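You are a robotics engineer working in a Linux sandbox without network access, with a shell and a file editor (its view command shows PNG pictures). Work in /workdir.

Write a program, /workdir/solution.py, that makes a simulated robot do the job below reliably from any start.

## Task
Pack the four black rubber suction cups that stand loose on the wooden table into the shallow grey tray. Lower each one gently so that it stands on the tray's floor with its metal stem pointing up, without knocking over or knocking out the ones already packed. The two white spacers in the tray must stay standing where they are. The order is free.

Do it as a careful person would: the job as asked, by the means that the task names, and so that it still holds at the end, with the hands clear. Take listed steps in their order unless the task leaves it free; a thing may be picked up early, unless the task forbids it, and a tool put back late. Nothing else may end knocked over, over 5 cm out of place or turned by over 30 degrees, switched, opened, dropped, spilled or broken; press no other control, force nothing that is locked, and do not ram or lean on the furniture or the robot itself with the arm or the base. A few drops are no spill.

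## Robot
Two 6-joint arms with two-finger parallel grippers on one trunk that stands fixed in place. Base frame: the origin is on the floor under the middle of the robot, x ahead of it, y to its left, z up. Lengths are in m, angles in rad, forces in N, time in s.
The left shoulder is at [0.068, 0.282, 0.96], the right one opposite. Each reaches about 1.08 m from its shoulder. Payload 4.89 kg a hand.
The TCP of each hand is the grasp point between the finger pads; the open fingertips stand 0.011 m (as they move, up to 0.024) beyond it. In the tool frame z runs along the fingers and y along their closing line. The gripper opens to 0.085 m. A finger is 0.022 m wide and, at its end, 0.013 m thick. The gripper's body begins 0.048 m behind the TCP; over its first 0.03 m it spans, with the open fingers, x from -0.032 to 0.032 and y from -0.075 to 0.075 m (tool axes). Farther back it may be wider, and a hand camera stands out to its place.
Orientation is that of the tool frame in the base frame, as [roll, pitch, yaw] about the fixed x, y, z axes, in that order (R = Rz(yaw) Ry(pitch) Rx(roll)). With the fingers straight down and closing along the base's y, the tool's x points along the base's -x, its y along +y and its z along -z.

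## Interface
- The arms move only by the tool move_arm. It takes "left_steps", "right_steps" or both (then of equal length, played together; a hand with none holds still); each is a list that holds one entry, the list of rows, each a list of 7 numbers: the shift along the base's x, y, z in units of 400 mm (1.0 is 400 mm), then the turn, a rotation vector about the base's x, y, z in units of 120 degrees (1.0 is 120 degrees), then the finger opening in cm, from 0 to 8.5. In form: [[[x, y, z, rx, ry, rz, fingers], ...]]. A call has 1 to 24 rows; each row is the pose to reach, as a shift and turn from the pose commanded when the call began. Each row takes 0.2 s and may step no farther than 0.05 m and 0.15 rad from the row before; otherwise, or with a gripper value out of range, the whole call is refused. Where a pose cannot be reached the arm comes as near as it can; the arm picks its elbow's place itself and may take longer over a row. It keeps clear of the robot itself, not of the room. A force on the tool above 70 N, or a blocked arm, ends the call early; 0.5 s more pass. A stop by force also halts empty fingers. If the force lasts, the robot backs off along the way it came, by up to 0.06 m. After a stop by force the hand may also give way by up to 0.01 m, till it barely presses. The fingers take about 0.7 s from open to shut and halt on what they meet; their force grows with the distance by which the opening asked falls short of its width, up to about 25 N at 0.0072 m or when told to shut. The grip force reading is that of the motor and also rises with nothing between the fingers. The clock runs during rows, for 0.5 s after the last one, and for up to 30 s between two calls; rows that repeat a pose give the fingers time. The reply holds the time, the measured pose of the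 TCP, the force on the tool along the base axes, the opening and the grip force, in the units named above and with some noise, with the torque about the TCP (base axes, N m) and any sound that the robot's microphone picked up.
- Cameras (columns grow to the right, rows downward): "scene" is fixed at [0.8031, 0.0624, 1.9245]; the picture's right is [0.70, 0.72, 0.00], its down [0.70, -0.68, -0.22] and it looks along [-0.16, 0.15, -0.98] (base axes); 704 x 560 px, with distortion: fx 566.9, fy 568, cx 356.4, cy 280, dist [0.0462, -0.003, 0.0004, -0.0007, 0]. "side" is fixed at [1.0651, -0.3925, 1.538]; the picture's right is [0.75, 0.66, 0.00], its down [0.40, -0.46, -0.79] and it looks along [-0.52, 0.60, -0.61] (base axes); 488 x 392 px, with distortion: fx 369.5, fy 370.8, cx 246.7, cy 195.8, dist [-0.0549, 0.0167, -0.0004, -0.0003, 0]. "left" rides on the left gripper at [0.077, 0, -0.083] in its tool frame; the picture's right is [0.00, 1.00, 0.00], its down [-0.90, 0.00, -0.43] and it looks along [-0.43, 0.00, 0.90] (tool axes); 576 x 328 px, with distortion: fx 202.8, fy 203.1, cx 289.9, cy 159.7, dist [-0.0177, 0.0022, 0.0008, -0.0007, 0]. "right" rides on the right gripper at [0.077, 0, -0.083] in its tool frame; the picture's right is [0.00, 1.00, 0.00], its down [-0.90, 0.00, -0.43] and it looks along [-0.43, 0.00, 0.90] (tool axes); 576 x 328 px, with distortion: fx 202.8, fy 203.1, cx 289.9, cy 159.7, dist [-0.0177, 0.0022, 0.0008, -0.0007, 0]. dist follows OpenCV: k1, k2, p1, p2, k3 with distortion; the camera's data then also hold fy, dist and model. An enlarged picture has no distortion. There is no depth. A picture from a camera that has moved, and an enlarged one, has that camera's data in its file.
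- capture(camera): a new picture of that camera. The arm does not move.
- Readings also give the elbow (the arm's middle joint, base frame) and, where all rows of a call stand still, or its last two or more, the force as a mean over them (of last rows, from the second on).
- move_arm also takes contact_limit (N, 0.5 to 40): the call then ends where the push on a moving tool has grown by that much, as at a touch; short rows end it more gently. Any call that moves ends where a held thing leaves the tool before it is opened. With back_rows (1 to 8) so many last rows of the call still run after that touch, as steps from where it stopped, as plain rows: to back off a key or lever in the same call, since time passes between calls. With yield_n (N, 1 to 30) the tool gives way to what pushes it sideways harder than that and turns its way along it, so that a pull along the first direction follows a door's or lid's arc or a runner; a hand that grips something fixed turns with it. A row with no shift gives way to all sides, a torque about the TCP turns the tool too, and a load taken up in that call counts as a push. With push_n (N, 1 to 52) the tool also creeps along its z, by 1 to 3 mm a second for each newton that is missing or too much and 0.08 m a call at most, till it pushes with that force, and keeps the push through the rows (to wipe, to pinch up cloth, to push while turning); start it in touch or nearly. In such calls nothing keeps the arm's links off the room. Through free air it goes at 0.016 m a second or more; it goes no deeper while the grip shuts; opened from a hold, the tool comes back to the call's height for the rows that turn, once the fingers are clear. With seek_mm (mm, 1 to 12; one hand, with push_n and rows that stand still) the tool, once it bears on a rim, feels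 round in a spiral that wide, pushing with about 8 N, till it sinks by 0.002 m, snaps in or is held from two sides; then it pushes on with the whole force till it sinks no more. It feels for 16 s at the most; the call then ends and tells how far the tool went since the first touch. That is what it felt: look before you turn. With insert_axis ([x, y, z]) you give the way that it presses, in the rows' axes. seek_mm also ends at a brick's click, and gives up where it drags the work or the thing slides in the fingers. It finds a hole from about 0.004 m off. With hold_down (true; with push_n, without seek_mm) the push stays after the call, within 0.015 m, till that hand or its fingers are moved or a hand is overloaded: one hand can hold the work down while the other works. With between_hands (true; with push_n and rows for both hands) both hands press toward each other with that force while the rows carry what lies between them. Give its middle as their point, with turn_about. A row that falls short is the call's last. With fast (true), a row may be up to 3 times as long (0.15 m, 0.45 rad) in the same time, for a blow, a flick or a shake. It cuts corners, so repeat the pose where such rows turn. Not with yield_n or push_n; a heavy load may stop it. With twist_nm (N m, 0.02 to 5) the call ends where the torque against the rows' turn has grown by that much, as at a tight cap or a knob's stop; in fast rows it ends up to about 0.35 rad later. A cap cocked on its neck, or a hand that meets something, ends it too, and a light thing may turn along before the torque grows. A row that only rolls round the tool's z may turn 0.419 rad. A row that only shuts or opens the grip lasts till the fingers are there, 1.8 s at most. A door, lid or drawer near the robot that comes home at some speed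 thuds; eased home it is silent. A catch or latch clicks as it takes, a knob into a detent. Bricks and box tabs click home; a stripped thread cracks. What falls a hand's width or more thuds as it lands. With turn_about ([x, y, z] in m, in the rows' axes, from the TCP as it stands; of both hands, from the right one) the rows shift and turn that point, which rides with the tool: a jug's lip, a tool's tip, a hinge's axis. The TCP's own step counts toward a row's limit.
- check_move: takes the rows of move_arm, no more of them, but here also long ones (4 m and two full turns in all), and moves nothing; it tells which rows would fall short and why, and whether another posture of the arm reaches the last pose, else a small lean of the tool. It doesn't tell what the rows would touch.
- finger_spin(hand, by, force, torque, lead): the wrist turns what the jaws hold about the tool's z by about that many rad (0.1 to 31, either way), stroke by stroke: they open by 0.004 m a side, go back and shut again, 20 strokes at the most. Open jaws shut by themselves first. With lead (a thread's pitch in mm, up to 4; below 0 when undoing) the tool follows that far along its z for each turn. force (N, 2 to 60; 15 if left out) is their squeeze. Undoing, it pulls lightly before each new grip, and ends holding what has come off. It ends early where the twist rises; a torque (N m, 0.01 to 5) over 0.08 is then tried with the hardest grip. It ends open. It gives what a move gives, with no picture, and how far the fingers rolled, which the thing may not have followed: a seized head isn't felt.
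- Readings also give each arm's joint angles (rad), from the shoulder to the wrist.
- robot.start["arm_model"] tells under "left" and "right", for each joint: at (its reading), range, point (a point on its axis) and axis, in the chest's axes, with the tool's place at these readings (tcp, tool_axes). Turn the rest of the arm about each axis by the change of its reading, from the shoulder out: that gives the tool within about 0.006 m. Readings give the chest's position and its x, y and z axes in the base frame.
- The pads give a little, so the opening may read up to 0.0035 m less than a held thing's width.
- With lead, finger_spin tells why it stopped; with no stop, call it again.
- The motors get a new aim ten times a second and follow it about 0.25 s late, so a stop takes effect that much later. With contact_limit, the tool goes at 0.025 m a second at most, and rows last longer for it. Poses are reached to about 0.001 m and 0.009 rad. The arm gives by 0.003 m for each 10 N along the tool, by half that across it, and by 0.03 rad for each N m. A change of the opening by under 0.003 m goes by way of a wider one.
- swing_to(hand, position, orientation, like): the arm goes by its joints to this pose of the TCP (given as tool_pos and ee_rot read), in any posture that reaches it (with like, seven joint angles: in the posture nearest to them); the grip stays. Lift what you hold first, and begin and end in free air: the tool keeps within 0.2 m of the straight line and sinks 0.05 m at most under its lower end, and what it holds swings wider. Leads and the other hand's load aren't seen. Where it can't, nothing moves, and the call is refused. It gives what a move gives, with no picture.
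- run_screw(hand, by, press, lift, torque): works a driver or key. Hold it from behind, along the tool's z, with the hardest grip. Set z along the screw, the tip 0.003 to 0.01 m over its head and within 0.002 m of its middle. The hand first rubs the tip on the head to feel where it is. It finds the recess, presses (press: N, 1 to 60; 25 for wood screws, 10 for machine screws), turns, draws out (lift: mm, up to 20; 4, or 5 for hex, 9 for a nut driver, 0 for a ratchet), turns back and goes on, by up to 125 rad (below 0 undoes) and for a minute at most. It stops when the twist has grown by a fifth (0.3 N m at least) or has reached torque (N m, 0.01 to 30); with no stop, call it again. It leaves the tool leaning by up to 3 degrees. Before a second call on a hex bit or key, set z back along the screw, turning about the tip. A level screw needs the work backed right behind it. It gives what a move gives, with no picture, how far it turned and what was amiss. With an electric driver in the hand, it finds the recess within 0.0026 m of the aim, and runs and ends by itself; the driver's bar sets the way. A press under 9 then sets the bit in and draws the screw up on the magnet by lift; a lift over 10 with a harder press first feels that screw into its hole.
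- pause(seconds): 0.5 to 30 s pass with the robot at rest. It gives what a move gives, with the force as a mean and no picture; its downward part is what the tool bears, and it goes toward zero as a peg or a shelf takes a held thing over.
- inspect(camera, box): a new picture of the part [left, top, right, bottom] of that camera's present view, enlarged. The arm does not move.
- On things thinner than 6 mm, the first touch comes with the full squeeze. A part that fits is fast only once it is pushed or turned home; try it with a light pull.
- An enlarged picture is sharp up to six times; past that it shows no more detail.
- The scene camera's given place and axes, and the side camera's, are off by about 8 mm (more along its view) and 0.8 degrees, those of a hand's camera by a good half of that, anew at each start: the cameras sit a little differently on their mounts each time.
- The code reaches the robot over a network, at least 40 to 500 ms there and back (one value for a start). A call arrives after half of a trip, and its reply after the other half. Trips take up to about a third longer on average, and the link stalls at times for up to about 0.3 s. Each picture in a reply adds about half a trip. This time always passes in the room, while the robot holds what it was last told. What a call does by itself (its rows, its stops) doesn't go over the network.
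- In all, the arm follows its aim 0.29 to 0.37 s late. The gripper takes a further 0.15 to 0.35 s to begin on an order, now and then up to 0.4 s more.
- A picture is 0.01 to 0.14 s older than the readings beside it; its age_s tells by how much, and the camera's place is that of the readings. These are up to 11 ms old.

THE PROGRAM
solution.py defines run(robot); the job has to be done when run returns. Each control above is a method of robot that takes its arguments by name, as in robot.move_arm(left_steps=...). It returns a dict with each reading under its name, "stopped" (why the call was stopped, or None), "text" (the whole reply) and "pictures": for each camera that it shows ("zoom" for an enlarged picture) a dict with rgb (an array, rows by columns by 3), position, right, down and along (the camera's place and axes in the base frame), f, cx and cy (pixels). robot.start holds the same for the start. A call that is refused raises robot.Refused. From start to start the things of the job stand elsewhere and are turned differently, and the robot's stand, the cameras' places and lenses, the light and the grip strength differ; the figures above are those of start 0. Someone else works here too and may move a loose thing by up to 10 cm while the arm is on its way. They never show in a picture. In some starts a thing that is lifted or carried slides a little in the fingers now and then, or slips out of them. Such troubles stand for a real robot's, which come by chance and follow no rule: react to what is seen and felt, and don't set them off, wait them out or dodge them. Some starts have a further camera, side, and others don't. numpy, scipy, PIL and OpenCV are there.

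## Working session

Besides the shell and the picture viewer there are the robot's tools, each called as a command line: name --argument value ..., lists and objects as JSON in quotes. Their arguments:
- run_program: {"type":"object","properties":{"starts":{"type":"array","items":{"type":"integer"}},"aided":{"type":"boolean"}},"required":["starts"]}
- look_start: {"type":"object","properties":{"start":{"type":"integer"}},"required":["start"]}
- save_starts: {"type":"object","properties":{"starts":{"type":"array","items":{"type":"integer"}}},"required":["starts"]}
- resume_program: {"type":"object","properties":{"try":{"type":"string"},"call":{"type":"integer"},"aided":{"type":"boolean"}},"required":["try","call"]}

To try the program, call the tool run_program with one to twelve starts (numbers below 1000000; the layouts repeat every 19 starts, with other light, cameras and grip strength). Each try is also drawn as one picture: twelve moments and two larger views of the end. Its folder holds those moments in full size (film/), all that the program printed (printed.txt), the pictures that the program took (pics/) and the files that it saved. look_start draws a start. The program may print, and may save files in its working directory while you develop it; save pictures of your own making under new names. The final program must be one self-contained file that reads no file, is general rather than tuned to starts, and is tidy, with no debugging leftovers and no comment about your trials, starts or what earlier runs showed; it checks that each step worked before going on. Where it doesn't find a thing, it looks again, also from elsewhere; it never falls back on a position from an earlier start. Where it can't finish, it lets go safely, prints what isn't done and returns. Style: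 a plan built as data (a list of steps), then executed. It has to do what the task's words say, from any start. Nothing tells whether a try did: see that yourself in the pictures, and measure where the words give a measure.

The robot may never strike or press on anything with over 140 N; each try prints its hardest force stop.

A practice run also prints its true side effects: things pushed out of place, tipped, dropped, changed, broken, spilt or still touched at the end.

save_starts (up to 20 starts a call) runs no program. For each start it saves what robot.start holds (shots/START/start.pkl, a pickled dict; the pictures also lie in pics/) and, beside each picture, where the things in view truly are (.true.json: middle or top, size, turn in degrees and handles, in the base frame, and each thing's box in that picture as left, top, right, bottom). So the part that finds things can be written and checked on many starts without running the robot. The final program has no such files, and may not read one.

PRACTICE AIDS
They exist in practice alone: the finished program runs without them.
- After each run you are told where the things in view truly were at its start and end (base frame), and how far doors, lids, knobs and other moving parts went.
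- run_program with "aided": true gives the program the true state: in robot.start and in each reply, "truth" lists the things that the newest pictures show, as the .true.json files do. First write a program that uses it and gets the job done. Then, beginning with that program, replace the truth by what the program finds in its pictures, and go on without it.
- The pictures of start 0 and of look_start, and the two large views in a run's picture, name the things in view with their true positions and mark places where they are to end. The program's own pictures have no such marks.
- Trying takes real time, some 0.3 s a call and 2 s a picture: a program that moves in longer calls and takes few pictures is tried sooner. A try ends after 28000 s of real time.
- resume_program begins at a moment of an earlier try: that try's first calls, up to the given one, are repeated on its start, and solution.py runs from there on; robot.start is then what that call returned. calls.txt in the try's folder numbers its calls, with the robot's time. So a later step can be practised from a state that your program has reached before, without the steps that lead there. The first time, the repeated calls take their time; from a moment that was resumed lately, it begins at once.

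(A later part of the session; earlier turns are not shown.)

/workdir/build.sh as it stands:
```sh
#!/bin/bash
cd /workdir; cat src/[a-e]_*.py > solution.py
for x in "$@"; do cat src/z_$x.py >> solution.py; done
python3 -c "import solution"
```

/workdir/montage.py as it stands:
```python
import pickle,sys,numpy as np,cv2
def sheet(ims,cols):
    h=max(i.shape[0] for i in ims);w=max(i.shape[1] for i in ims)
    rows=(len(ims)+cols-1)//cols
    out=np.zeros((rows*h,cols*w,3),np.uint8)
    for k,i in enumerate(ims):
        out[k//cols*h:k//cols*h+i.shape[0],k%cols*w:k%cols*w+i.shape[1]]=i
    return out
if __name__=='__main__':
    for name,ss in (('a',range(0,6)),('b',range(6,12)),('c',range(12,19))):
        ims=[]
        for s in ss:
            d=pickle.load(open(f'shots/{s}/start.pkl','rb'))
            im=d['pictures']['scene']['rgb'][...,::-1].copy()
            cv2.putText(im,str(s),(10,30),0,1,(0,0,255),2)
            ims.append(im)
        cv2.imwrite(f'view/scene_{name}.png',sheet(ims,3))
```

run_program --starts '[2,9,17,10,5,12]' --aided true

```text
start 2: the program ran to its end; ended at 527 s after 258 calls; force stops 0; side effects: none; picture: runs/013_start2/film.png
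truly, at the start (base frame, m): spare suction cup middle [0.625, -0.14, 0.934], turned 38.0 degrees; seal tray top [0.8, -0.227, 0.924], turned -90.0 degrees; spare suction cup middle [0.65, 0.074, 0.934], turned -73.0 degrees; spare suction cup middle [0.679, -0.381, 0.934], turned 27.0 degrees; spare suction cup middle [0.775, -0.611, 0.934], turned -121.0 degrees; white nylon spacer middle [0.825, -0.142, 0.936], turned -90.0 degrees; white nylon spacer middle [0.775, -0.312, 0.936], turned -90.0 degrees; brass thumb nut middle [0.78, -0.547, 0.928], turned -90.0 degrees
truly, at the end (base frame, m): spare suction cup middle [0.821, -0.213, 0.938], turned 46.0 degrees; seal tray top [0.801, -0.229, 0.924], turned -90.0 degrees; spare suction cup middle [0.784, -0.174, 0.938], turned -72.0 degrees; spare suction cup middle [0.783, -0.252, 0.938], turned 44.0 degrees; spare suction cup middle [0.82, -0.291, 0.938], turned -81.0 degrees; white nylon spacer middle [0.826, -0.144, 0.936], turned -90.0 degrees; white nylon spacer middle [0.776, -0.313, 0.936], turned -90.0 degrees
DROP d=-6 [([840.0, -214.0, 944.0], 22, [0.921, 0.967])] [0, 0]
carry_cup: forced
DROP d=-6 [([840.0, -211.0, 944.0], 22, [0.921, 0.967])] [0, 0]
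carry_cup: forced
DROP d=-15 [([835.0, -212.0, 943.0], 18, [0.923, 0.963])] [0, 0]
carry_cup: forced
DROP d=-15 [([837.0, -212.0, 943.0], 19, [0.921, 0.965])] [0, 0]
carry_cup: forced
DROP d=4 [([869.0, -211.0, 942.0], 33, [0.916, 0.968])] [0, 0]
carry_cup: forced
DROP d=-16 [([836.0, -210.0, 943.0], 19, [0.921, 0.965])] [0, 0]
carry_cup: forced
All four cups stand in the tray.

start 9: the program ran to its end; ended at 514 s after 253 calls; force stops 0; side effects: none; picture: runs/013_start9/film.png
truly, at the start (base frame, m): spare suction cup middle [0.765, 0.397, 0.934], turned 70.0 degrees; seal tray top [0.75, 0.088, 0.924], turned -90.0 degrees; spare suction cup middle [0.592, 0.301, 0.934], turned 138.0 degrees; spare suction cup middle [0.849, -0.063, 0.934], turned 70.0 degrees; spare suction cup middle [0.85, 0.006, 0.934], turned 113.0 degrees; white nylon spacer middle [0.775, 0.173, 0.936], turned -90.0 degrees; white nylon spacer middle [0.725, 0.003, 0.936], turned -90.0 degrees; brass thumb nut middle [0.73, -0.232, 0.928], turned -90.0 degrees; grey seal tray middle [0.75, 0.088, 0.927], turned -90.0 degrees
truly, at the end (base frame, m): spare suction cup middle [0.768, 0.103, 0.938], turned 61.0 degrees; seal tray top [0.749, 0.088, 0.924], turned -90.0 degrees; spare suction cup middle [0.733, 0.142, 0.938], turned 142.0 degrees; spare suction cup middle [0.77, 0.025, 0.938], turned 75.0 degrees; spare suction cup middle [0.731, 0.064, 0.938], turned 124.0 degrees; white nylon spacer middle [0.774, 0.173, 0.936], turned -90.0 degrees; white nylon spacer middle [0.724, 0.003, 0.936], turned -90.0 degrees
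truly, parts that move: roller wheel turns from 0 (shut) to 360 (open) degrees: 0 at the start, 0 to 0 on the way, 0 at the end
DROP d=10 [([819.0, 103.0, 942.0], 31, [0.917, 0.967])] [0, 0]
carry_cup: forced
DROP d=11 [([819.0, 102.0, 942.0], 30, [0.917, 0.966])] [0, 0]
carry_cup: forced
DROP d=-8 [([790.0, 102.0, 944.0], 22, [0.922, 0.966])] [0, 0]
carry_cup: forced
DROP d=7 [([818.0, 102.0, 942.0], 33, [0.916, 0.968])] [0, 0]
carry_cup: forced
DROP d=-2 [([804.0, 101.0, 948.0], 0, [0.934, 0.962])] [0, 0]
carry_cup: forced
DROP d=-18 [([784.0, 101.0, 943.0], 18, [0.922, 0.964])] [0, 0]
carry_cup: forced
All four cups stand in the tray.

start 17: the program ran to its end; ended at 646 s after 289 calls; force stops 0; side effects: none; picture: runs/013_start17/film.png
truly, at the start (base frame, m): spare suction cup middle [0.909, 0.24, 0.934], turned -89.0 degrees; seal tray top [0.8, -0.097, 0.924], turned -90.0 degrees; spare suction cup middle [0.842, 0.248, 0.934], turned 142.0 degrees; spare suction cup middle [0.719, -0.541, 0.934], turned 157.0 degrees; spare suction cup middle [0.816, -0.477, 0.934], turned 0.0 degrees; white nylon spacer middle [0.825, -0.012, 0.936], turned -90.0 degrees; white nylon spacer middle [0.775, -0.182, 0.936], turned -90.0 degrees; brass thumb nut middle [0.78, -0.417, 0.928], turned -90.0 degrees
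truly, at the end (base frame, m): spare suction cup middle [0.82, -0.078, 0.938], turned -125.0 degrees; seal tray top [0.8, -0.097, 0.924], turned -90.0 degrees; spare suction cup middle [0.783, -0.041, 0.938], turned 133.0 degrees; spare suction cup middle [0.785, -0.117, 0.938], turned -126.0 degrees; spare suction cup middle [0.82, -0.156, 0.938], turned 49.0 degrees; white nylon spacer middle [0.825, -0.012, 0.936], turned -90.0 degrees; white nylon spacer middle [0.775, -0.182, 0.936], turned -90.0 degrees
truly, parts that move: roller wheel turns from 0 (shut) to 360 (open) degrees: 0 at the start, 0 to 0 on the way, 0 at the end
DROP d=10 [([731.0, -121.0, 942.0], 31, [0.919, 0.965])] [0, 0]
carry_cup: forced
DROP d=-15 [([766.0, -118.0, 943.0], 17, [0.923, 0.963])] [0, 0]
carry_cup: forced
DROP d=0 [([760.0, -116.0, 944.0], 22, [0.924, 0.964])] [0, 0]
carry_cup: forced
DROP d=-15 [([767.0, -117.0, 943.0], 17, [0.922, 0.964])] [0, 0]
carry_cup: forced
DROP d=-13 [([764.0, -117.0, 943.0], 18, [0.922, 0.965])] [0, 0]
carry_cup: forced
DROP d=2 [([733.0, -118.0, 942.0], 36, [0.916, 0.969])] [0, 0]
carry_cup: forced
carry_cup: stopped in row 8 (left hand): the held thing left the tool; the commanded pose is now the measured one
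All four cups stand in the tray.

start 10: the program ran to its end; ended at 528 s after 269 calls; force stops 0; side effects: none; picture: runs/013_start10/film.png
truly, at the start (base frame, m): spare suction cup middle [0.894, 0.409, 0.934], turned 151.0 degrees; seal tray top [0.75, 0.2, 0.924], turned -90.0 degrees; spare suction cup middle [0.658, 0.216, 0.934], turned 168.0 degrees; spare suction cup middle [0.871, -0.038, 0.934], turned -159.0 degrees; spare suction cup middle [0.762, -0.025, 0.934], turned 28.0 degrees; white nylon spacer middle [0.775, 0.285, 0.936], turned -90.0 degrees; white nylon spacer middle [0.725, 0.115, 0.936], turned -90.0 degrees; brass thumb nut middle [0.73, -0.12, 0.928], turned -90.0 degrees; grey seal tray middle [0.75, 0.2, 0.927], turned -90.0 degrees
truly, at the end (base frame, m): spare suction cup middle [0.769, 0.217, 0.938], turned -166.0 degrees; seal tray top [0.75, 0.2, 0.924], turned -90.0 degrees; spare suction cup middle [0.732, 0.256, 0.938], turned -164.0 degrees; spare suction cup middle [0.771, 0.14, 0.938], turned -157.0 degrees; spare suction cup middle [0.733, 0.179, 0.938], turned 70.0 degrees; white nylon spacer middle [0.775, 0.285, 0.936], turned -90.0 degrees; white nylon spacer middle [0.725, 0.115, 0.936], turned -90.0 degrees
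truly, parts that move: roller wheel turns from 0 (shut) to 360 (open) degrees: 0 at the start, 0 to 0 on the way, 0 at the end
DROP d=-13 [([788.0, 217.0, 944.0], 20, [0.921, 0.966])] [0, 0]
carry_cup: forced
DROP d=-18 [([783.0, 219.0, 943.0], 17, [0.922, 0.964])] [0, 0]
carry_cup: forced
DROP d=4 [([819.0, 217.0, 942.0], 32, [0.916, 0.968])] [0, 0]
carry_cup: forced
reach_for_cup: the cup is not seen where it was
carry_cup: stopped in row 8 (left hand): the held thing left the tool; the commanded pose is now the measured one
DROP d=-14 [([786.0, 218.0, 943.0], 19, [0.921, 0.965])] [0, 0]
carry_cup: forced
DROP d=-1 [([804.0, 218.0, 948.0], 0, [0.934, 0.962])] [0, 0]
carry_cup: forced
All four cups stand in the tray.

start 5: the program ran to its end; ended at 505 s after 277 calls; force stops 0; side effects: none; picture: runs/013_start5/film.png
truly, at the start (base frame, m): spare suction cup middle [0.582, 0.158, 0.934], turned -32.0 degrees; seal tray top [0.7, -0.072, 0.924], turned -90.0 degrees; spare suction cup middle [0.821, 0.026, 0.934], turned 10.0 degrees; spare suction cup middle [0.694, -0.478, 0.934], turned 78.0 degrees; spare suction cup middle [0.67, -0.248, 0.934], turned -156.0 degrees; white nylon spacer middle [0.725, 0.013, 0.936], turned -90.0 degrees; white nylon spacer middle [0.675, -0.157, 0.936], turned -90.0 degrees; brass thumb nut middle [0.68, -0.392, 0.928], turned -90.0 degrees; grey seal tray middle [0.7, -0.072, 0.927], turned -90.0 degrees
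truly, at the end (base frame, m): spare suction cup middle [0.683, -0.015, 0.938], turned -57.0 degrees; seal tray top [0.701, -0.073, 0.924], turned -90.0 degrees; spare suction cup middle [0.718, -0.053, 0.938], turned 0.0 degrees; spare suction cup middle [0.72, -0.132, 0.938], turned 114.0 degrees; spare suction cup middle [0.683, -0.093, 0.938], turned 177.0 degrees; white nylon spacer middle [0.725, 0.012, 0.936], turned -90.0 degrees; white nylon spacer middle [0.676, -0.158, 0.936], turned -90.0 degrees; brass thumb nut middle [0.68, -0.392, 0.928], turned -90.0 degrees
truly, parts that move: roller wheel turns from 0 (shut) to 360 (open) degrees: 0 at the start, 0 to 0 on the way, 0 at the end
DROP d=-16 [([665.0, -93.0, 943.0], 18, [0.922, 0.964])] [0, 0]
carry_cup: forced
DROP d=15 [([631.0, -90.0, 942.0], 31, [0.916, 0.967])] [0, 0]
carry_cup: forced
DROP d=-9 [([661.0, -92.0, 944.0], 22, [0.921, 0.967])] [0, 0]
carry_cup: forced
DROP d=13 [([631.0, -93.0, 942.0], 31, [0.916, 0.967])] [0, 0]
carry_cup: forced
DROP d=2 [([633.0, -92.0, 942.0], 35, [0.916, 0.969])] [0, 0]
carry_cup: forced
DROP d=9 [([633.0, -95.0, 942.0], 33, [0.92, 0.964])] [0, 0]
carry_cup: forced
carry_cup: stopped in row 9 (right hand): the held thing left the tool; the commanded pose is now the measured one
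All four cups stand in the tray.

start 12: the program ran to its end; ended at 442 s after 246 calls; force stops 0; side effects: none; picture: runs/013_start12/film.png
truly, at the start (base frame, m): spare suction cup middle [0.683, 0.515, 0.934], turned -116.0 degrees; seal tray top [0.7, 0.112, 0.924], turned -90.0 degrees; spare suction cup middle [0.811, 0.343, 0.934], turned 6.0 degrees; spare suction cup middle [0.584, 0.031, 0.934], turned -159.0 degrees; spare suction cup middle [0.768, -0.158, 0.934], turned -92.0 degrees; white nylon spacer middle [0.725, 0.197, 0.936], turned -90.0 degrees; white nylon spacer middle [0.675, 0.027, 0.936], turned -90.0 degrees; brass thumb nut middle [0.68, -0.208, 0.928], turned -90.0 degrees; grey seal tray middle [0.7, 0.112, 0.927], turned -90.0 degrees; roller wheel middle [0.83, 0.55, 0.936], turned to 0.0 degrees (shut 0.0, open 360.0)
truly, at the end (base frame, m): spare suction cup middle [0.683, 0.168, 0.938], turned -157.0 degrees; seal tray top [0.7, 0.113, 0.924], turned -90.0 degrees; spare suction cup middle [0.719, 0.129, 0.938], turned 7.0 degrees; spare suction cup middle [0.683, 0.089, 0.938], turned -178.0 degrees; spare suction cup middle [0.721, 0.052, 0.938], turned -44.0 degrees; white nylon spacer middle [0.725, 0.198, 0.936], turned -90.0 degrees; white nylon spacer middle [0.675, 0.027, 0.936], turned -90.0 degrees
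truly, parts that move: roller wheel turns from 0 (shut) to 360 (open) degrees: 0 at the start, 0 to 0 on the way, 0 at the end
carry_cup: stopped in row 9 (left hand): the held thing left the tool; the commanded pose is now the measured one
DROP d=13 [([769.0, 130.0, 942.0], 32, [0.919, 0.965])] [0, 0]
carry_cup: forced
DROP d=-10 [([740.0, 129.0, 944.0], 22, [0.923, 0.965])] [0, 0]
carry_cup: forced
DROP d=13 [([769.0, 127.0, 942.0], 31, [0.919, 0.964])] [0, 0]
carry_cup: forced
DROP d=15 [([771.0, 130.0, 941.0], 30, [0.919, 0.964])] [0, 0]
carry_cup: forced
DROP d=-3 [([754.0, 130.0, 948.0], 0, [0.934, 0.962])] [0, 0]
carry_cup: forced
All four cups stand in the tray.
```

```bash
cd /workdir && ./build.sh dev
```

```text
(no output)
```

run_program --starts '[31,32,33,34,35,36,37,38,39,40,41,42]'

```text
start 31: the program ran to its end; ended at 228 s after 110 calls; force stops 0; side effects: none; picture: runs/014_start31/film.png
truly, at the start (base frame, m): spare suction cup middle [0.683, 0.515, 0.934], turned -116.0 degrees; seal tray top [0.7, 0.112, 0.924], turned -90.0 degrees; spare suction cup middle [0.811, 0.343, 0.934], turned 6.0 degrees; spare suction cup middle [0.584, 0.031, 0.934], turned -159.0 degrees; spare suction cup middle [0.768, -0.158, 0.934], turned -92.0 degrees; white nylon spacer middle [0.725, 0.197, 0.936], turned -90.0 degrees; white nylon spacer middle [0.675, 0.027, 0.936], turned -90.0 degrees; brass thumb nut middle [0.68, -0.208, 0.928], turned -90.0 degrees; grey seal tray middle [0.7, 0.112, 0.927], turned -90.0 degrees
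truly, at the end (base frame, m): spare suction cup middle [0.683, 0.168, 0.938], turned -157.0 degrees; seal tray top [0.7, 0.112, 0.924], turned -90.0 degrees; spare suction cup middle [0.718, 0.129, 0.938], turned 6.0 degrees; spare suction cup middle [0.681, 0.089, 0.938], turned -178.0 degrees; spare suction cup middle [0.718, 0.051, 0.938], turned -43.0 degrees; white nylon spacer middle [0.725, 0.197, 0.936], turned -90.0 degrees; white nylon spacer middle [0.675, 0.027, 0.936], turned -90.0 degrees
truly, parts that move: roller wheel turns from 0 (shut) to 360 (open) degrees: 0 at the start, 0 to 0 on the way, 0 at the end
All four cups stand in the tray.

start 32: the program ran to its end; ended at 219 s after 105 calls; force stops 0; side effects: none; picture: runs/014_start32/film.png
truly, at the start (base frame, m): spare suction cup middle [0.598, 0.07, 0.934], turned 42.0 degrees; seal tray top [0.75, 0.063, 0.924], turned -90.0 degrees; spare suction cup middle [0.893, 0.446, 0.934], turned -111.0 degrees; spare suction cup middle [0.57, -0.277, 0.934], turned -83.0 degrees; spare suction cup middle [0.613, -0.134, 0.934], turned -94.0 degrees; white nylon spacer middle [0.775, 0.148, 0.936], turned -90.0 degrees; white nylon spacer middle [0.725, -0.022, 0.936], turned -90.0 degrees; brass thumb nut middle [0.73, -0.257, 0.928], turned -90.0 degrees; grey seal tray middle [0.75, 0.063, 0.927], turned -90.0 degrees
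truly, at the end (base frame, m): spare suction cup middle [0.77, 0.077, 0.938], turned 64.0 degrees; seal tray top [0.75, 0.063, 0.924], turned -90.0 degrees; spare suction cup middle [0.735, 0.116, 0.938], turned -98.0 degrees; spare suction cup middle [0.771, -0.001, 0.938], turned -46.0 degrees; spare suction cup middle [0.735, 0.038, 0.938], turned -60.0 degrees; white nylon spacer middle [0.775, 0.148, 0.936], turned -90.0 degrees; white nylon spacer middle [0.725, -0.022, 0.936], turned -90.0 degrees
truly, parts that move: roller wheel turns from 0 (shut) to 360 (open) degrees: 0 at the start, 0 to 0 on the way, 0 at the end
All four cups stand in the tray.

start 33: the program ran to its end; ended at 260 s after 121 calls; force stops 0; side effects: none; picture: runs/014_start33/film.png
truly, at the start (base frame, m): spare suction cup middle [0.762, 0.377, 0.934], turned -140.0 degrees; seal tray top [0.77, 0.0, 0.924], turned -90.0 degrees; spare suction cup middle [0.772, 0.191, 0.934], turned -109.0 degrees; spare suction cup middle [0.669, -0.308, 0.934], turned -45.0 degrees; spare suction cup middle [0.9, -0.012, 0.934], turned 61.0 degrees; white nylon spacer middle [0.795, 0.085, 0.936], turned -90.0 degrees; white nylon spacer middle [0.745, -0.085, 0.936], turned -90.0 degrees; grey seal tray middle [0.77, 0.0, 0.927], turned -90.0 degrees; brass thumb nut middle [0.75, -0.32, 0.928], turned -90.0 degrees
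truly, at the end (base frame, m): spare suction cup middle [0.754, 0.055, 0.938], turned -162.0 degrees; seal tray top [0.77, 0.0, 0.924], turned -90.0 degrees; spare suction cup middle [0.789, 0.018, 0.938], turned -118.0 degrees; spare suction cup middle [0.79, -0.061, 0.938], turned -4.0 degrees; spare suction cup middle [0.754, -0.022, 0.938], turned 58.0 degrees; white nylon spacer middle [0.795, 0.085, 0.936], turned -90.0 degrees; white nylon spacer middle [0.745, -0.085, 0.936], turned -90.0 degrees
truly, parts that move: roller wheel turns from 0 (shut) to 360 (open) degrees: 0 at the start, 0 to 0 on the way, 0 at the end
All four cups stand in the tray.

start 34: the program ran to its end; ended at 268 s after 124 calls; force stops 0; side effects: none; picture: runs/014_start34/film.png
truly, at the start (base frame, m): spare suction cup middle [0.675, 0.057, 0.934], turned -38.0 degrees; seal tray top [0.7, -0.095, 0.924], turned -90.0 degrees; spare suction cup middle [0.66, 0.188, 0.934], turned 94.0 degrees; spare suction cup middle [0.67, -0.283, 0.934], turned -60.0 degrees; spare suction cup middle [0.54, -0.26, 0.934], turned 68.0 degrees; white nylon spacer middle [0.725, -0.01, 0.936], turned -90.0 degrees; white nylon spacer middle [0.675, -0.18, 0.936], turned -90.0 degrees; grey seal tray middle [0.7, -0.095, 0.927], turned -90.0 degrees; brass thumb nut middle [0.68, -0.415, 0.928], turned -90.0 degrees
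truly, at the end (base frame, m): spare suction cup middle [0.717, -0.075, 0.938], turned -61.0 degrees; seal tray top [0.7, -0.095, 0.924], turned -90.0 degrees; spare suction cup middle [0.68, -0.037, 0.938], turned 62.0 degrees; spare suction cup middle [0.717, -0.153, 0.938], turned -68.0 degrees; spare suction cup middle [0.681, -0.116, 0.938], turned 58.0 degrees; white nylon spacer middle [0.726, -0.01, 0.936], turned -90.0 degrees; white nylon spacer middle [0.675, -0.18, 0.936], turned -90.0 degrees; brass thumb nut middle [0.68, -0.415, 0.928], turned -90.0 degrees
truly, parts that move: roller wheel turns from 0 (shut) to 360 (open) degrees: 0 at the start, 0 to 0 on the way, 0 at the end
reach_for_cup: the cup is not seen where it was
All four cups stand in the tray.

start 35: the program ran to its end; ended at 200 s after 109 calls; force stops 0; side effects: none; picture: runs/014_start35/film.png
truly, at the start (base frame, m): spare suction cup middle [0.779, 0.175, 0.934], turned -168.0 degrees; seal tray top [0.75, -0.243, 0.924], turned -90.0 degrees; spare suction cup middle [0.743, 0.112, 0.934], turned 104.0 degrees; spare suction cup middle [0.623, -0.6, 0.934], turned 20.0 degrees; spare suction cup middle [0.808, -0.511, 0.934], turned 136.0 degrees; white nylon spacer middle [0.775, -0.158, 0.936], turned -90.0 degrees; white nylon spacer middle [0.725, -0.328, 0.936], turned -90.0 degrees; brass thumb nut middle [0.73, -0.563, 0.928], turned -90.0 degrees; grey seal tray middle [0.75, -0.243, 0.927], turned -90.0 degrees
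truly, at the end (base frame, m): spare suction cup middle [0.733, -0.185, 0.938], turned 170.0 degrees; seal tray top [0.75, -0.243, 0.924], turned -90.0 degrees; spare suction cup middle [0.769, -0.224, 0.938], turned 107.0 degrees; spare suction cup middle [0.733, -0.263, 0.938], turned 44.0 degrees; spare suction cup middle [0.769, -0.301, 0.938], turned 159.0 degrees; white nylon spacer middle [0.775, -0.158, 0.936], turned -90.0 degrees; white nylon spacer middle [0.725, -0.328, 0.936], turned -90.0 degrees
truly, parts that move: roller wheel turns from 0 (shut) to 360 (open) degrees: 0 at the start, 0 to 0 on the way, 0 at the end
All four cups stand in the tray.

start 36: the program ran to its end; ended at 243 s after 123 calls; force stops 0; side effects: none; picture: runs/014_start36/film.png
truly, at the start (base frame, m): spare suction cup middle [0.909, 0.24, 0.934], turned -89.0 degrees; seal tray top [0.8, -0.097, 0.924], turned -90.0 degrees; spare suction cup middle [0.842, 0.248, 0.934], turned 142.0 degrees; spare suction cup middle [0.719, -0.541, 0.934], turned 157.0 degrees; spare suction cup middle [0.816, -0.477, 0.934], turned 0.0 degrees; white nylon spacer middle [0.825, -0.012, 0.936], turned -90.0 degrees; white nylon spacer middle [0.775, -0.182, 0.936], turned -90.0 degrees; brass thumb nut middle [0.78, -0.417, 0.928], turned -90.0 degrees
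truly, at the end (base frame, m): spare suction cup middle [0.821, -0.083, 0.938], turned -123.0 degrees; seal tray top [0.8, -0.097, 0.924], turned -90.0 degrees; spare suction cup middle [0.785, -0.045, 0.938], turned 103.0 degrees; spare suction cup middle [0.785, -0.121, 0.938], turned 173.0 degrees; spare suction cup middle [0.821, -0.16, 0.938], turned 49.0 degrees; white nylon spacer middle [0.825, -0.012, 0.936], turned -90.0 degrees; white nylon spacer middle [0.775, -0.182, 0.936], turned -90.0 degrees
truly, parts that move: roller wheel turns from 0 (shut) to 360 (open) degrees: 0 at the start, 0 to 0 on the way, 0 at the end
All four cups stand in the tray.

start 37: the program ran to its end; ended at 313 s after 164 calls; force stops 0; side effects: none; picture: runs/014_start37/film.png
truly, at the start (base frame, m): spare suction cup middle [0.675, 0.549, 0.934], turned 128.0 degrees; seal tray top [0.75, 0.174, 0.924], turned -90.0 degrees; spare suction cup middle [0.821, 0.543, 0.934], turned -125.0 degrees; spare suction cup middle [0.7, -0.096, 0.934], turned 3.0 degrees; spare suction cup middle [0.858, -0.173, 0.934], turned 45.0 degrees; white nylon spacer middle [0.775, 0.259, 0.936], turned -90.0 degrees; white nylon spacer middle [0.725, 0.089, 0.936], turned -90.0 degrees; grey seal tray middle [0.75, 0.174, 0.927], turned -90.0 degrees
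truly, at the end (base frame, m): spare suction cup middle [0.733, 0.234, 0.938], turned 74.0 degrees; seal tray top [0.75, 0.175, 0.924], turned -90.0 degrees; spare suction cup middle [0.77, 0.193, 0.938], turned -168.0 degrees; spare suction cup middle [0.734, 0.154, 0.938], turned 8.0 degrees; spare suction cup middle [0.77, 0.114, 0.938], turned 82.0 degrees; white nylon spacer middle [0.775, 0.26, 0.936], turned -90.0 degrees; white nylon spacer middle [0.725, 0.09, 0.936], turned -90.0 degrees
truly, parts that move: roller wheel turns from 0 (shut) to 360 (open) degrees: 0 at the start, 0 to 0 on the way, 0 at the end
lower_cup: the cup met something on its way down
All four cups stand in the tray.

start 38: the program ran to its end; ended at 238 s after 109 calls; force stops 0; side effects: none; picture: runs/014_start38/film.png
truly, at the start (base frame, m): spare suction cup middle [0.603, 0.133, 0.934], turned 164.0 degrees; seal tray top [0.75, 0.155, 0.924], turned -90.0 degrees; spare suction cup middle [0.824, 0.529, 0.934], turned -90.0 degrees; spare suction cup middle [0.758, -0.104, 0.934], turned 179.0 degrees; spare suction cup middle [0.666, -0.121, 0.934], turned 28.0 degrees; white nylon spacer middle [0.775, 0.24, 0.936], turned -90.0 degrees; white nylon spacer middle [0.725, 0.07, 0.936], turned -90.0 degrees; grey seal tray middle [0.75, 0.155, 0.927], turned -90.0 degrees
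truly, at the end (base frame, m): spare suction cup middle [0.769, 0.171, 0.938], turned -169.0 degrees; seal tray top [0.75, 0.155, 0.924], turned -90.0 degrees; spare suction cup middle [0.734, 0.211, 0.938], turned -108.0 degrees; spare suction cup middle [0.77, 0.095, 0.938], turned -161.0 degrees; spare suction cup middle [0.733, 0.133, 0.938], turned 66.0 degrees; white nylon spacer middle [0.775, 0.24, 0.936], turned -90.0 degrees; white nylon spacer middle [0.725, 0.07, 0.936], turned -90.0 degrees
truly, parts that move: roller wheel turns from 0 (shut) to 360 (open) degrees: 0 at the start, 0 to 0 on the way, 0 at the end
All four cups stand in the tray.

start 39: the program ran to its end; ended at 249 s after 130 calls; force stops 0; side effects: none; picture: runs/014_start39/film.png
truly, at the start (base frame, m): spare suction cup middle [0.704, 0.198, 0.934], turned 123.0 degrees; seal tray top [0.8, -0.135, 0.924], turned -90.0 degrees; spare suction cup middle [0.874, 0.178, 0.934], turned -139.0 degrees; spare suction cup middle [0.866, -0.503, 0.934], turned -175.0 degrees; spare suction cup middle [0.837, -0.427, 0.934], turned 145.0 degrees; white nylon spacer middle [0.825, -0.05, 0.936], turned -90.0 degrees; white nylon spacer middle [0.775, -0.22, 0.936], turned -90.0 degrees; brass thumb nut middle [0.78, -0.455, 0.928], turned -90.0 degrees; grey seal tray middle [0.8, -0.135, 0.927], turned -90.0 degrees
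truly, at the end (base frame, m): spare suction cup middle [0.785, -0.08, 0.938], turned 115.0 degrees; seal tray top [0.799, -0.135, 0.924], turned -90.0 degrees; spare suction cup middle [0.819, -0.12, 0.938], turned 174.0 degrees; spare suction cup middle [0.821, -0.198, 0.938], turned -134.0 degrees; spare suction cup middle [0.784, -0.16, 0.938], turned 170.0 degrees; white nylon spacer middle [0.824, -0.05, 0.936], turned -90.0 degrees; white nylon spacer middle [0.774, -0.22, 0.936], turned -90.0 degrees
truly, parts that move: roller wheel turns from 0 (shut) to 360 (open) degrees: 0 at the start, 0 to 0 on the way, 0 at the end
reach_for_cup: the cup is not seen where it was
All four cups stand in the tray.

start 40: the program ran to its end; ended at 228 s after 122 calls; force stops 0; side effects: none; picture: runs/014_start40/film.png
truly, at the start (base frame, m): spare suction cup middle [0.625, -0.14, 0.934], turned 38.0 degrees; seal tray top [0.8, -0.227, 0.924], turned -90.0 degrees; spare suction cup middle [0.65, 0.074, 0.934], turned -73.0 degrees; spare suction cup middle [0.679, -0.381, 0.934], turned 27.0 degrees; spare suction cup middle [0.775, -0.611, 0.934], turned -121.0 degrees; white nylon spacer middle [0.825, -0.142, 0.936], turned -90.0 degrees; white nylon spacer middle [0.775, -0.312, 0.936], turned -90.0 degrees; brass thumb nut middle [0.78, -0.547, 0.928], turned -90.0 degrees
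truly, at the end (base frame, m): spare suction cup middle [0.819, -0.212, 0.938], turned 44.0 degrees; seal tray top [0.8, -0.227, 0.924], turned -90.0 degrees; spare suction cup middle [0.783, -0.172, 0.938], turned -71.0 degrees; spare suction cup middle [0.784, -0.251, 0.938], turned 41.0 degrees; spare suction cup middle [0.82, -0.289, 0.938], turned -80.0 degrees; white nylon spacer middle [0.825, -0.142, 0.936], turned -90.0 degrees; white nylon spacer middle [0.775, -0.312, 0.936], turned -90.0 degrees
reach_for_cup: the cup is not seen where it was
All four cups stand in the tray.

start 41: the program ran to its end; ended at 214 s after 119 calls; force stops 0; side effects: none; picture: runs/014_start41/film.png
truly, at the start (base frame, m): spare suction cup middle [0.86, 0.269, 0.934], turned 115.0 degrees; seal tray top [0.75, 0.174, 0.924], turned -90.0 degrees; spare suction cup middle [0.671, 0.4, 0.934], turned -166.0 degrees; spare suction cup middle [0.844, -0.043, 0.934], turned -116.0 degrees; spare suction cup middle [0.871, 0.127, 0.934], turned -108.0 degrees; white nylon spacer middle [0.775, 0.259, 0.936], turned -90.0 degrees; white nylon spacer middle [0.725, 0.089, 0.936], turned -90.0 degrees; brass thumb nut middle [0.73, -0.146, 0.928], turned -90.0 degrees; grey seal tray middle [0.75, 0.174, 0.927], turned -90.0 degrees; roller wheel middle [0.88, 0.55, 0.936], turned to 0.0 degrees (shut 0.0, open 360.0)
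truly, at the end (base frame, m): spare suction cup middle [0.77, 0.191, 0.938], turned 73.0 degrees; seal tray top [0.75, 0.174, 0.924], turned -90.0 degrees; spare suction cup middle [0.732, 0.23, 0.938], turned -166.0 degrees; spare suction cup middle [0.769, 0.114, 0.938], turned -98.0 degrees; spare suction cup middle [0.733, 0.152, 0.938], turned -110.0 degrees; white nylon spacer middle [0.775, 0.259, 0.936], turned -90.0 degrees; white nylon spacer middle [0.725, 0.089, 0.936], turned -90.0 degrees
truly, parts that move: roller wheel turns from 0 (shut) to 360 (open) degrees: 0 at the start, 0 to 0 on the way, 0 at the end
reach_for_cup: the cup is not seen where it was
All four cups stand in the tray.

start 42: the program ran to its end; ended at 196 s after 104 calls; force stops 0; side effects: none; picture: runs/014_start42/film.png
truly, at the start (base frame, m): spare suction cup middle [0.742, 0.342, 0.934], turned 21.0 degrees; seal tray top [0.678, 0.05, 0.924], turned -90.0 degrees; spare suction cup middle [0.823, 0.373, 0.934], turned 29.0 degrees; spare suction cup middle [0.683, -0.141, 0.934], turned -3.0 degrees; spare suction cup middle [0.571, -0.243, 0.934], turned 79.0 degrees; white nylon spacer middle [0.703, 0.135, 0.936], turned -90.0 degrees; white nylon spacer middle [0.653, -0.035, 0.936], turned -90.0 degrees; brass thumb nut middle [0.658, -0.27, 0.928], turned -90.0 degrees; grey seal tray middle [0.678, 0.05, 0.927], turned -90.0 degrees
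truly, at the end (base frame, m): spare suction cup middle [0.661, 0.108, 0.938], turned 17.0 degrees; seal tray top [0.678, 0.05, 0.924], turned -90.0 degrees; spare suction cup middle [0.697, 0.069, 0.938], turned 1.0 degrees; spare suction cup middle [0.696, -0.009, 0.938], turned 10.0 degrees; spare suction cup middle [0.661, 0.03, 0.938], turned 118.0 degrees; white nylon spacer middle [0.703, 0.135, 0.936], turned -90.0 degrees; white nylon spacer middle [0.653, -0.035, 0.936], turned -90.0 degrees; brass thumb nut middle [0.658, -0.27, 0.928], turned -90.0 degrees
truly, parts that move: roller wheel turns from 0 (shut) to 360 (open) degrees: 0 at the start, 0 to 0 on the way, 0 at the end
All four cups stand in the tray.
```

```bash
cd /workdir && grep -n -B22 -A22 "^lower_cup:" runs/014_start37/trace.txt | cut -c1-240; echo; cut -c1-200 runs/014_start33/trace.txt | grep -v measure | head -30
```

```text
31-take_cup clock 97.9 cpu 0.0 left [674.9, 548.2, 963.3] w10.4 F[0.0, -0.1, -0.2]
32-    route [[675, 549, 955], [687, 420, 955], [668, 330, 955], [649, 272, 955], [661, 242, 955], [733, 233, 955]] max z 0.955
33-carry_cup clock 108.0 cpu 0.4 left [732.6, 233.7, 998.1] w10.4 F[-0.7, 0.1, 1.2]
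34-check_tray clock 108.0 cpu 0.6 left [732.6, 233.7, 998.1] w10.4 F[-0.7, 0.1, 1.2]
35-lower_cup clock 115.8 cpu 0.0 left [732.1, 233.1, 967.3] w10.4 F[-0.9, 0.0, 0.0] err [-0.1, -0.4, -0.0]
36-release_cup clock 119.7 cpu 0.0 left [732.4, 233.0, 1017.2] w25.8 F[-0.1, -0.1, 0.1]
37-    measure left [732.7, 233.3, 924.2] -> [732.6, 233.3, 925.4] t0.3 y44 q1.00
38-confirm_cup clock 119.7 cpu 0.2 left [732.4, 233.0, 1017.2] w25.8 F[-0.1, -0.1, 0.1]
39-    measure right [700.0, -98.6, 920.2] -> [702.1, -97.1, 916.9] t0.5 y32 q1.00
40-    measure right [698.1, -97.1, 920.2] -> [700.8, -98.2, 916.9] t0.5 y32 q1.00
41-    measure right [700.8, -98.2, 920.2] -> [702.0, -95.6, 917.2] t0.3 y34 q1.00
42-calibrate clock 138.9 cpu 1.4 right [717.9, -58.5, 1003.6] w30.4 F[-0.6, 0.8, 0.6] mount [1.6, 0.2, -3.5, 0.7, 0.7, 0.3]
43-    measure right [697.9, -98.2, 920.2] -> [699.8, -96.3, 920.2] t0.4 y32 q1.00
44-find_cup clock 144.6 cpu 2.1 right [733.7, -79.1, 1032.9] w30.4 F[0.2, 0.6, -0.5] w10 slant 0 lean 10 goal [732.4, 155.2, 924.2] stretch 0.735 0.936
45-    measure right [699.8, -96.3, 920.2] -> [699.5, -96.5, 921.5] t0.4 y32 q1.00
46-    measure right [699.5, -96.5, 920.2] -> [699.5, -96.3, 921.3] t0.2 y32 q1.00
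47-reach_for_cup clock 153.4 cpu 0.6 right [696.2, -97.9, 963.2] w30.4 F[-0.1, 0.2, -0.1] err [0.3, 0.6, -0.7]
48-take_cup clock 155.0 cpu 0.0 right [696.2, -97.9, 963.3] w10.5 F[1.2, 0.4, 1.1]
49-    route [[699, -96, 955], [667, 26, 955], [648, 100, 955], [649, 139, 955], [675, 153, 955], [732, 155, 955]] max z 0.955
50-carry_cup clock 162.6 cpu 0.5 right [730.3, 152.8, 998.3] w10.5 F[0.5, -0.4, -0.9]
51-check_tray clock 162.6 cpu 0.6 right [730.3, 152.8, 998.3] w10.5 F[0.5, -0.4, -0.9]
52-lower_cup clock 164.7 cpu 0.0 right [730.2, 153.1, 995.6] w10.5 F[-0.1, 0.7, 0.3] err [0.4, 0.2, 28.3]
53:lower_cup: the cup met something on its way down
54-divert clock 164.7 cpu 0.0 right [730.2, 153.1, 995.6] w10.5 F[-0.1, 0.7, 0.3]
55-    route [[733, 155, 955], [683, 156, 955], [663, 149, 955], [658, 120, 955], [652, 56, 955], [630, -57, 955]] max z 0.955
56-carry_cup clock 171.2 cpu 0.4 right [627.0, -59.0, 998.0] w10.5 F[-1.1, 1.0, -0.6]
57-lower_cup clock 178.8 cpu 0.0 right [627.1, -59.5, 963.7] w10.5 F[0.0, -0.6, 0.2] err [-0.1, -0.7, 0.4]
58-release_cup clock 182.7 cpu 0.0 right [626.3, -59.6, 1013.5] w26.0 F[0.7, 0.0, 0.1]
59-    measure scene [836.1, -152.0, 920.2] -> [843.2, -163.3, 895.2] t0.2 y14 q1.00
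60-    measure scene [734.1, 150.0, 920.2] -> [736.6, 149.1, 903.0] t0.4 y36 q1.00
61-    measure scene [718.1, 242.0, 920.2] -> [721.9, 243.4, 903.0] t0.6 y44 q1.00
62-    measure scene [616.1, -40.0, 920.2] -> [617.1, -45.8, 898.0] t0.3 y32 q1.00
63-survey clock 186.9 cpu 4.2 level 0.9202 tray [736.2, 180.4, 920.2] 92.1 spacers [[776.6, 259.2], [724.6, 90.2]] loose [[836.7, -155.5], [733.8, 149.5], [719.3, 242.4], [615.9, -41.2]] packed 0
64-    measure left [730.9, 230.2, 924.2] -> [733.8, 233.5, 924.7] t0.8 y46 q1.00
65-    measure left [744.9, 140.2, 924.2] -> [748.8, 139.2, 924.7] t0.9 y38 q1.00
66-inspect_tray clock 195.9 cpu 1.2 level 0.9202 tray [750.9, 174.2, 920.2] 89.6 spacers [[775.9, 259.2], [723.9, 89.2]] loose [[615.9, -41.2], [836.7, -155.5], [748.8, 139.2]] packed 1
67-packing_plan clock 195.9 cpu 3.0
68-    measure left [746.8, 137.2, 924.2] -> [748.8, 139.3, 924.4] t0.9 y38 q1.00
69-find_cup clock 203.1 cpu 0.8 left [783.3, 124.3, 1039.1] w30.0 F[0.1, 0.1, 0.3] w10 slant 0 lean 0 goal [768.8, 193.1, 924.2] stretch 0.825 0.832
70-    measure left [748.8, 139.3, 924.2] -> [747.8, 139.3, 925.7] t0.1 y38 q1.00
71-    measure left [747.8, 139.3, 924.2] -> [747.7, 139.6, 925.6] t0.1 y38 q0.94
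72-reach_for_cup clock 209.4 cpu 0.6 left [748.3, 139.4, 966.9] w30.0 F[0.6, 0.3, -0.4] err [0.6, -0.2, -0.5]
73-take_cup clock 211.6 cpu 0.0 left [748.3, 139.5, 966.9] w10.0 F[0.2, 1.2, 0.8]
74-    route [[748, 140, 955], [752, 143, 955], [761, 153, 955], [770, 166, 955], [774, 180, 955], [769, 193, 955]] max z 0.955
75-carry_cup clock 217.0 cpu 0.4 left [768.8, 192.7, 998.5] w10.0 F[-0.2, 0.5, 0.5]

survey clock 6.5 cpu 4.1 level 0.9134 tray [776.6, 16.4, 913.4] 89.9 spacers [] loose [[679.6, -288.8], [782.0, 208.3], [772.2, 394.3], [909.6, 5.3]] packed 0
feel_level clock 45.0 cpu 0.0 left [719.9, 293.7, 1014.9] w8.8 F[0.1, 0.6, -0.1] level 0.9202 tray [776.6, 16.4, 920.2] 89.9 spacers [] loose [[679.6, -288.8], [782.0, 208.3], [758.6, 374.3], [909.6, 
calibrate clock 45.0 cpu 1.6 left [719.9, 293.7, 1014.9] w8.8 F[0.1, 0.6, -0.1] mount [-0.5, 2.3, 5.8, -0.2, -1.0, 0.0]
inspect_tray clock 48.4 cpu 2.5 level 0.9202 tray [771.6, -0.1, 920.2] 89.9 spacers [[795.6, 84.9], [744.6, -85.1]] loose [[679.6, -288.8], [782.0, 208.3], [762.7, 376.7], [909.6, 5.3]] packed 0
packing_plan clock 48.4 cpu 4.3
find_cup clock 56.9 cpu 0.6 left [816.1, 197.0, 1032.3] w29.4 F[-0.5, -0.2, -0.3] w10 slant 0 lean 0 goal [789.5, 16.6, 924.2] stretch 0.830 0.936
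reach_for_cup clock 67.4 cpu 0.5 left [772.3, 191.0, 963.8] w29.4 F[-0.2, 0.0, -0.5] err [-0.1, 0.5, 0.4]
take_cup clock 69.4 cpu 0.0 left [772.3, 190.9, 963.7] w10.6 F[-0.2, 1.4, -0.8]
    route [[772, 191, 955], [707, 139, 955], [671, 92, 955], [670, 53, 955], [708, 26, 955], [790, 17, 955]] max z 0.955
carry_cup clock 77.1 cpu 0.3 left [789.3, 17.3, 998.2] w10.6 F[0.1, -0.6, 0.0]
check_tray clock 77.1 cpu 0.5 left [789.3, 17.3, 998.2] w10.6 F[0.1, -0.6, 0.0]
lower_cup clock 86.2 cpu 0.0 left [789.2, 17.1, 967.8] w10.6 F[-0.5, 0.2, 1.7] err [-0.3, 0.4, 0.1]
release_cup clock 90.8 cpu 0.0 left [789.0, 17.2, 1017.6] w26.2 F[0.1, 1.0, -0.9]
confirm_cup clock 90.8 cpu 0.2 left [789.0, 17.2, 1017.6] w26.2 F[0.1, 1.0, -0.9]
find_cup clock 95.1 cpu 0.7 left [799.8, 374.7, 1031.2] w29.7 F[-0.1, 0.6, -0.6] w10 slant 0 lean 0 goal [753.5, 55.9, 924.2] stretch 0.780 0.877
reach_for_cup clock 105.9 cpu 0.5 left [761.5, 376.5, 964.0] w29.7 F[0.4, 0.3, 0.2] err [-0.6, 0.2, 0.6]
take_cup clock 107.9 cpu 0.0 left [761.5, 376.5, 963.9] w10.4 F[0.3, 0.3, -0.9]
    route [[762, 377, 955], [743, 247, 955], [705, 156, 955], [676, 97, 955], [682, 65, 955], [754, 56, 955]] max z 0.955
carry_cup clock 118.5 cpu 0.3 left [753.6, 56.6, 998.4] w10.2 F[0.4, 1.2, 0.2]
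check_tray clock 118.5 cpu 0.5 left [753.6, 56.6, 998.4] w10.2 F[0.4, 1.2, 0.2]
lower_cup clock 125.5 cpu 0.0 left [753.2, 55.6, 972.9] w10.2 F[-0.6, -1.1, 0.0] err [0.0, -0.3, 5.0]
release_cup clock 130.0 cpu 0.0 left [753.0, 55.2, 1023.5] w26.0 F[0.3, -0.7, 0.7]
confirm_cup clock 130.0 cpu 0.3 left [753.0, 55.2, 1023.5] w26.0 F[0.3, -0.7, 0.7]
calibrate clock 151.8 cpu 1.5 right [696.0, -266.5, 1004.1] w30.4 F[0.3, 0.1, 0.7] mount [-5.2, 0.5, 5.3, -2.8, -2.5, -1.8]
find_cup clock 159.0 cpu 2.3 right [887.1, -4.1, 1035.2] w30.4 F[-0.7, -0.2, 0.0] w10 slant 0 lean 20 goal [753.7, -22.8, 924.2] stretch 0.941 0.776
reach_for_cup clock 169.7 cpu 0.4 right [892.9, -16.3, 963.8] w30.4 F[0.4, 0.8, -0.7] err [0.4, 0.4, 0.1]
take_cup clock 171.7 cpu 0.0 right [892.9, -16.3, 963.7] w10.2 F[0.0, 0.5, -0.6]
    route [[899, -12, 955], [884, -30, 955], [848, -42, 955], [805, -45, 955], [769, -39, 955], [754, -23, 955]] max z 0.955
carry_cup clock 178.3 cpu 0.4 right [747.7, -26.3, 997.9] w10.2 F[-0.1, 0.0, 0.0]
check_tray clock 178.3 cpu 0.5 right [747.7, -26.3, 997.9] w10.2 F[-0.1, 0.0, 0.0]
```

```bash
cd /workdir && ls runs/014_start37/pics | grep -v zoom | grep png | tr '\n' ' '; sed -n 14,30p runs/014_start37/trace.txt | cut -c1-200; python3 -c "
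import cv2,glob
from montage import sheet
ims=[]
for p in sorted(glob.glob('runs/014_start37/pics/*_left.png')+glob.glob('runs/014_start37/pics/*_right.png'))[7:16]:
    im=cv2.imread(p);cv2.putText(im,p[-14:],(10,30),0,1,(0,0,255),2);ims.append(im)
cv2.imwrite('view/m.png',sheet(ims,3))"
```

```text
000_left.png 000_right.png 000_scene.png 000_side.png 004_scene.png 011_left.png 014_left.png 019_left.png 027_left.png 030_left.png 044_left.png 053_left.png 067_left.png 077_right.png 081_right.png 085_right.png 090_right.png 102_right.png 113_scene.png 119_left.png 124_left.png 134_left.png 142_left.png 153_left.png 161_left.png 171_left.png 179_scene.png 185_left.png find_cup clock 50.0 cpu 0.8 left [850.8, 560.5, 1030.5] w29.6 F[0.6, 0.3, 0.6] w10 slant 0 lean 0 goal [768.7, 194.2, 924.2] stretch 0.855 0.831
    measure left [821.2, 543.5, 920.2] -> [821.0, 543.3, 921.5] t0.2 y24 q1.00
    measure left [821.0, 543.3, 920.2] -> [820.6, 542.9, 921.7] t0.2 y26 q0.95
reach_for_cup clock 59.0 cpu 0.5 left [821.4, 542.9, 963.3] w29.6 F[0.3, -0.8, 0.3] err [0.8, -0.0, -0.1]
take_cup clock 60.5 cpu 0.0 left [821.3, 542.9, 963.2] w10.5 F[0.2, 0.9, 1.3]
    route [[821, 542, 955], [743, 410, 955], [676, 312, 955], [643, 245, 955], [666, 206, 955], [769, 194, 955]] max z 0.955
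carry_cup clock 71.3 cpu 0.3 left [770.3, 193.7, 996.7] w10.5 F[-0.7, 0.2, -0.3]
check_tray clock 71.3 cpu 0.5 left [770.3, 193.7, 996.7] w10.5 F[-0.7, 0.2, -0.3]
lower_cup clock 79.0 cpu 0.0 left [769.0, 194.0, 967.4] w10.5 F[0.1, 0.2, -0.2] err [-0.3, 0.0, 0.2]
release_cup clock 83.0 cpu 0.0 left [769.3, 193.5, 1016.7] w25.8 F[0.5, 0.1, 0.2]
    measure left [768.7, 194.2, 924.2] -> [768.8, 194.7, 924.9] t0.4 y44 q1.00
confirm_cup clock 83.0 cpu 0.2 left [769.3, 193.5, 1016.7] w25.8 F[0.5, 0.1, 0.2]
    measure left [673.1, 547.6, 920.2] -> [675.5, 549.7, 920.3] t0.9 y38 q1.00
find_cup clock 86.9 cpu 0.7 left [712.0, 557.1, 1033.2] w29.9 F[-0.7, 0.0, 0.5] w10 slant 0 lean 0 goal [732.7, 233.3, 924.2] stretch 0.692 0.778
    measure left [675.5, 549.7, 920.2] -> [675.0, 549.4, 921.3] t0.2 y38 q1.00
    measure left [675.0, 549.4, 920.2] -> [674.8, 548.9, 921.3] t0.3 y38 q0.96
reach_for_cup clock 96.1 cpu 0.5 left [674.9, 548.2, 963.3] w29.9 F[0.6, 0.4, 0.8] err [0.1, -0.7, -0.1]
```

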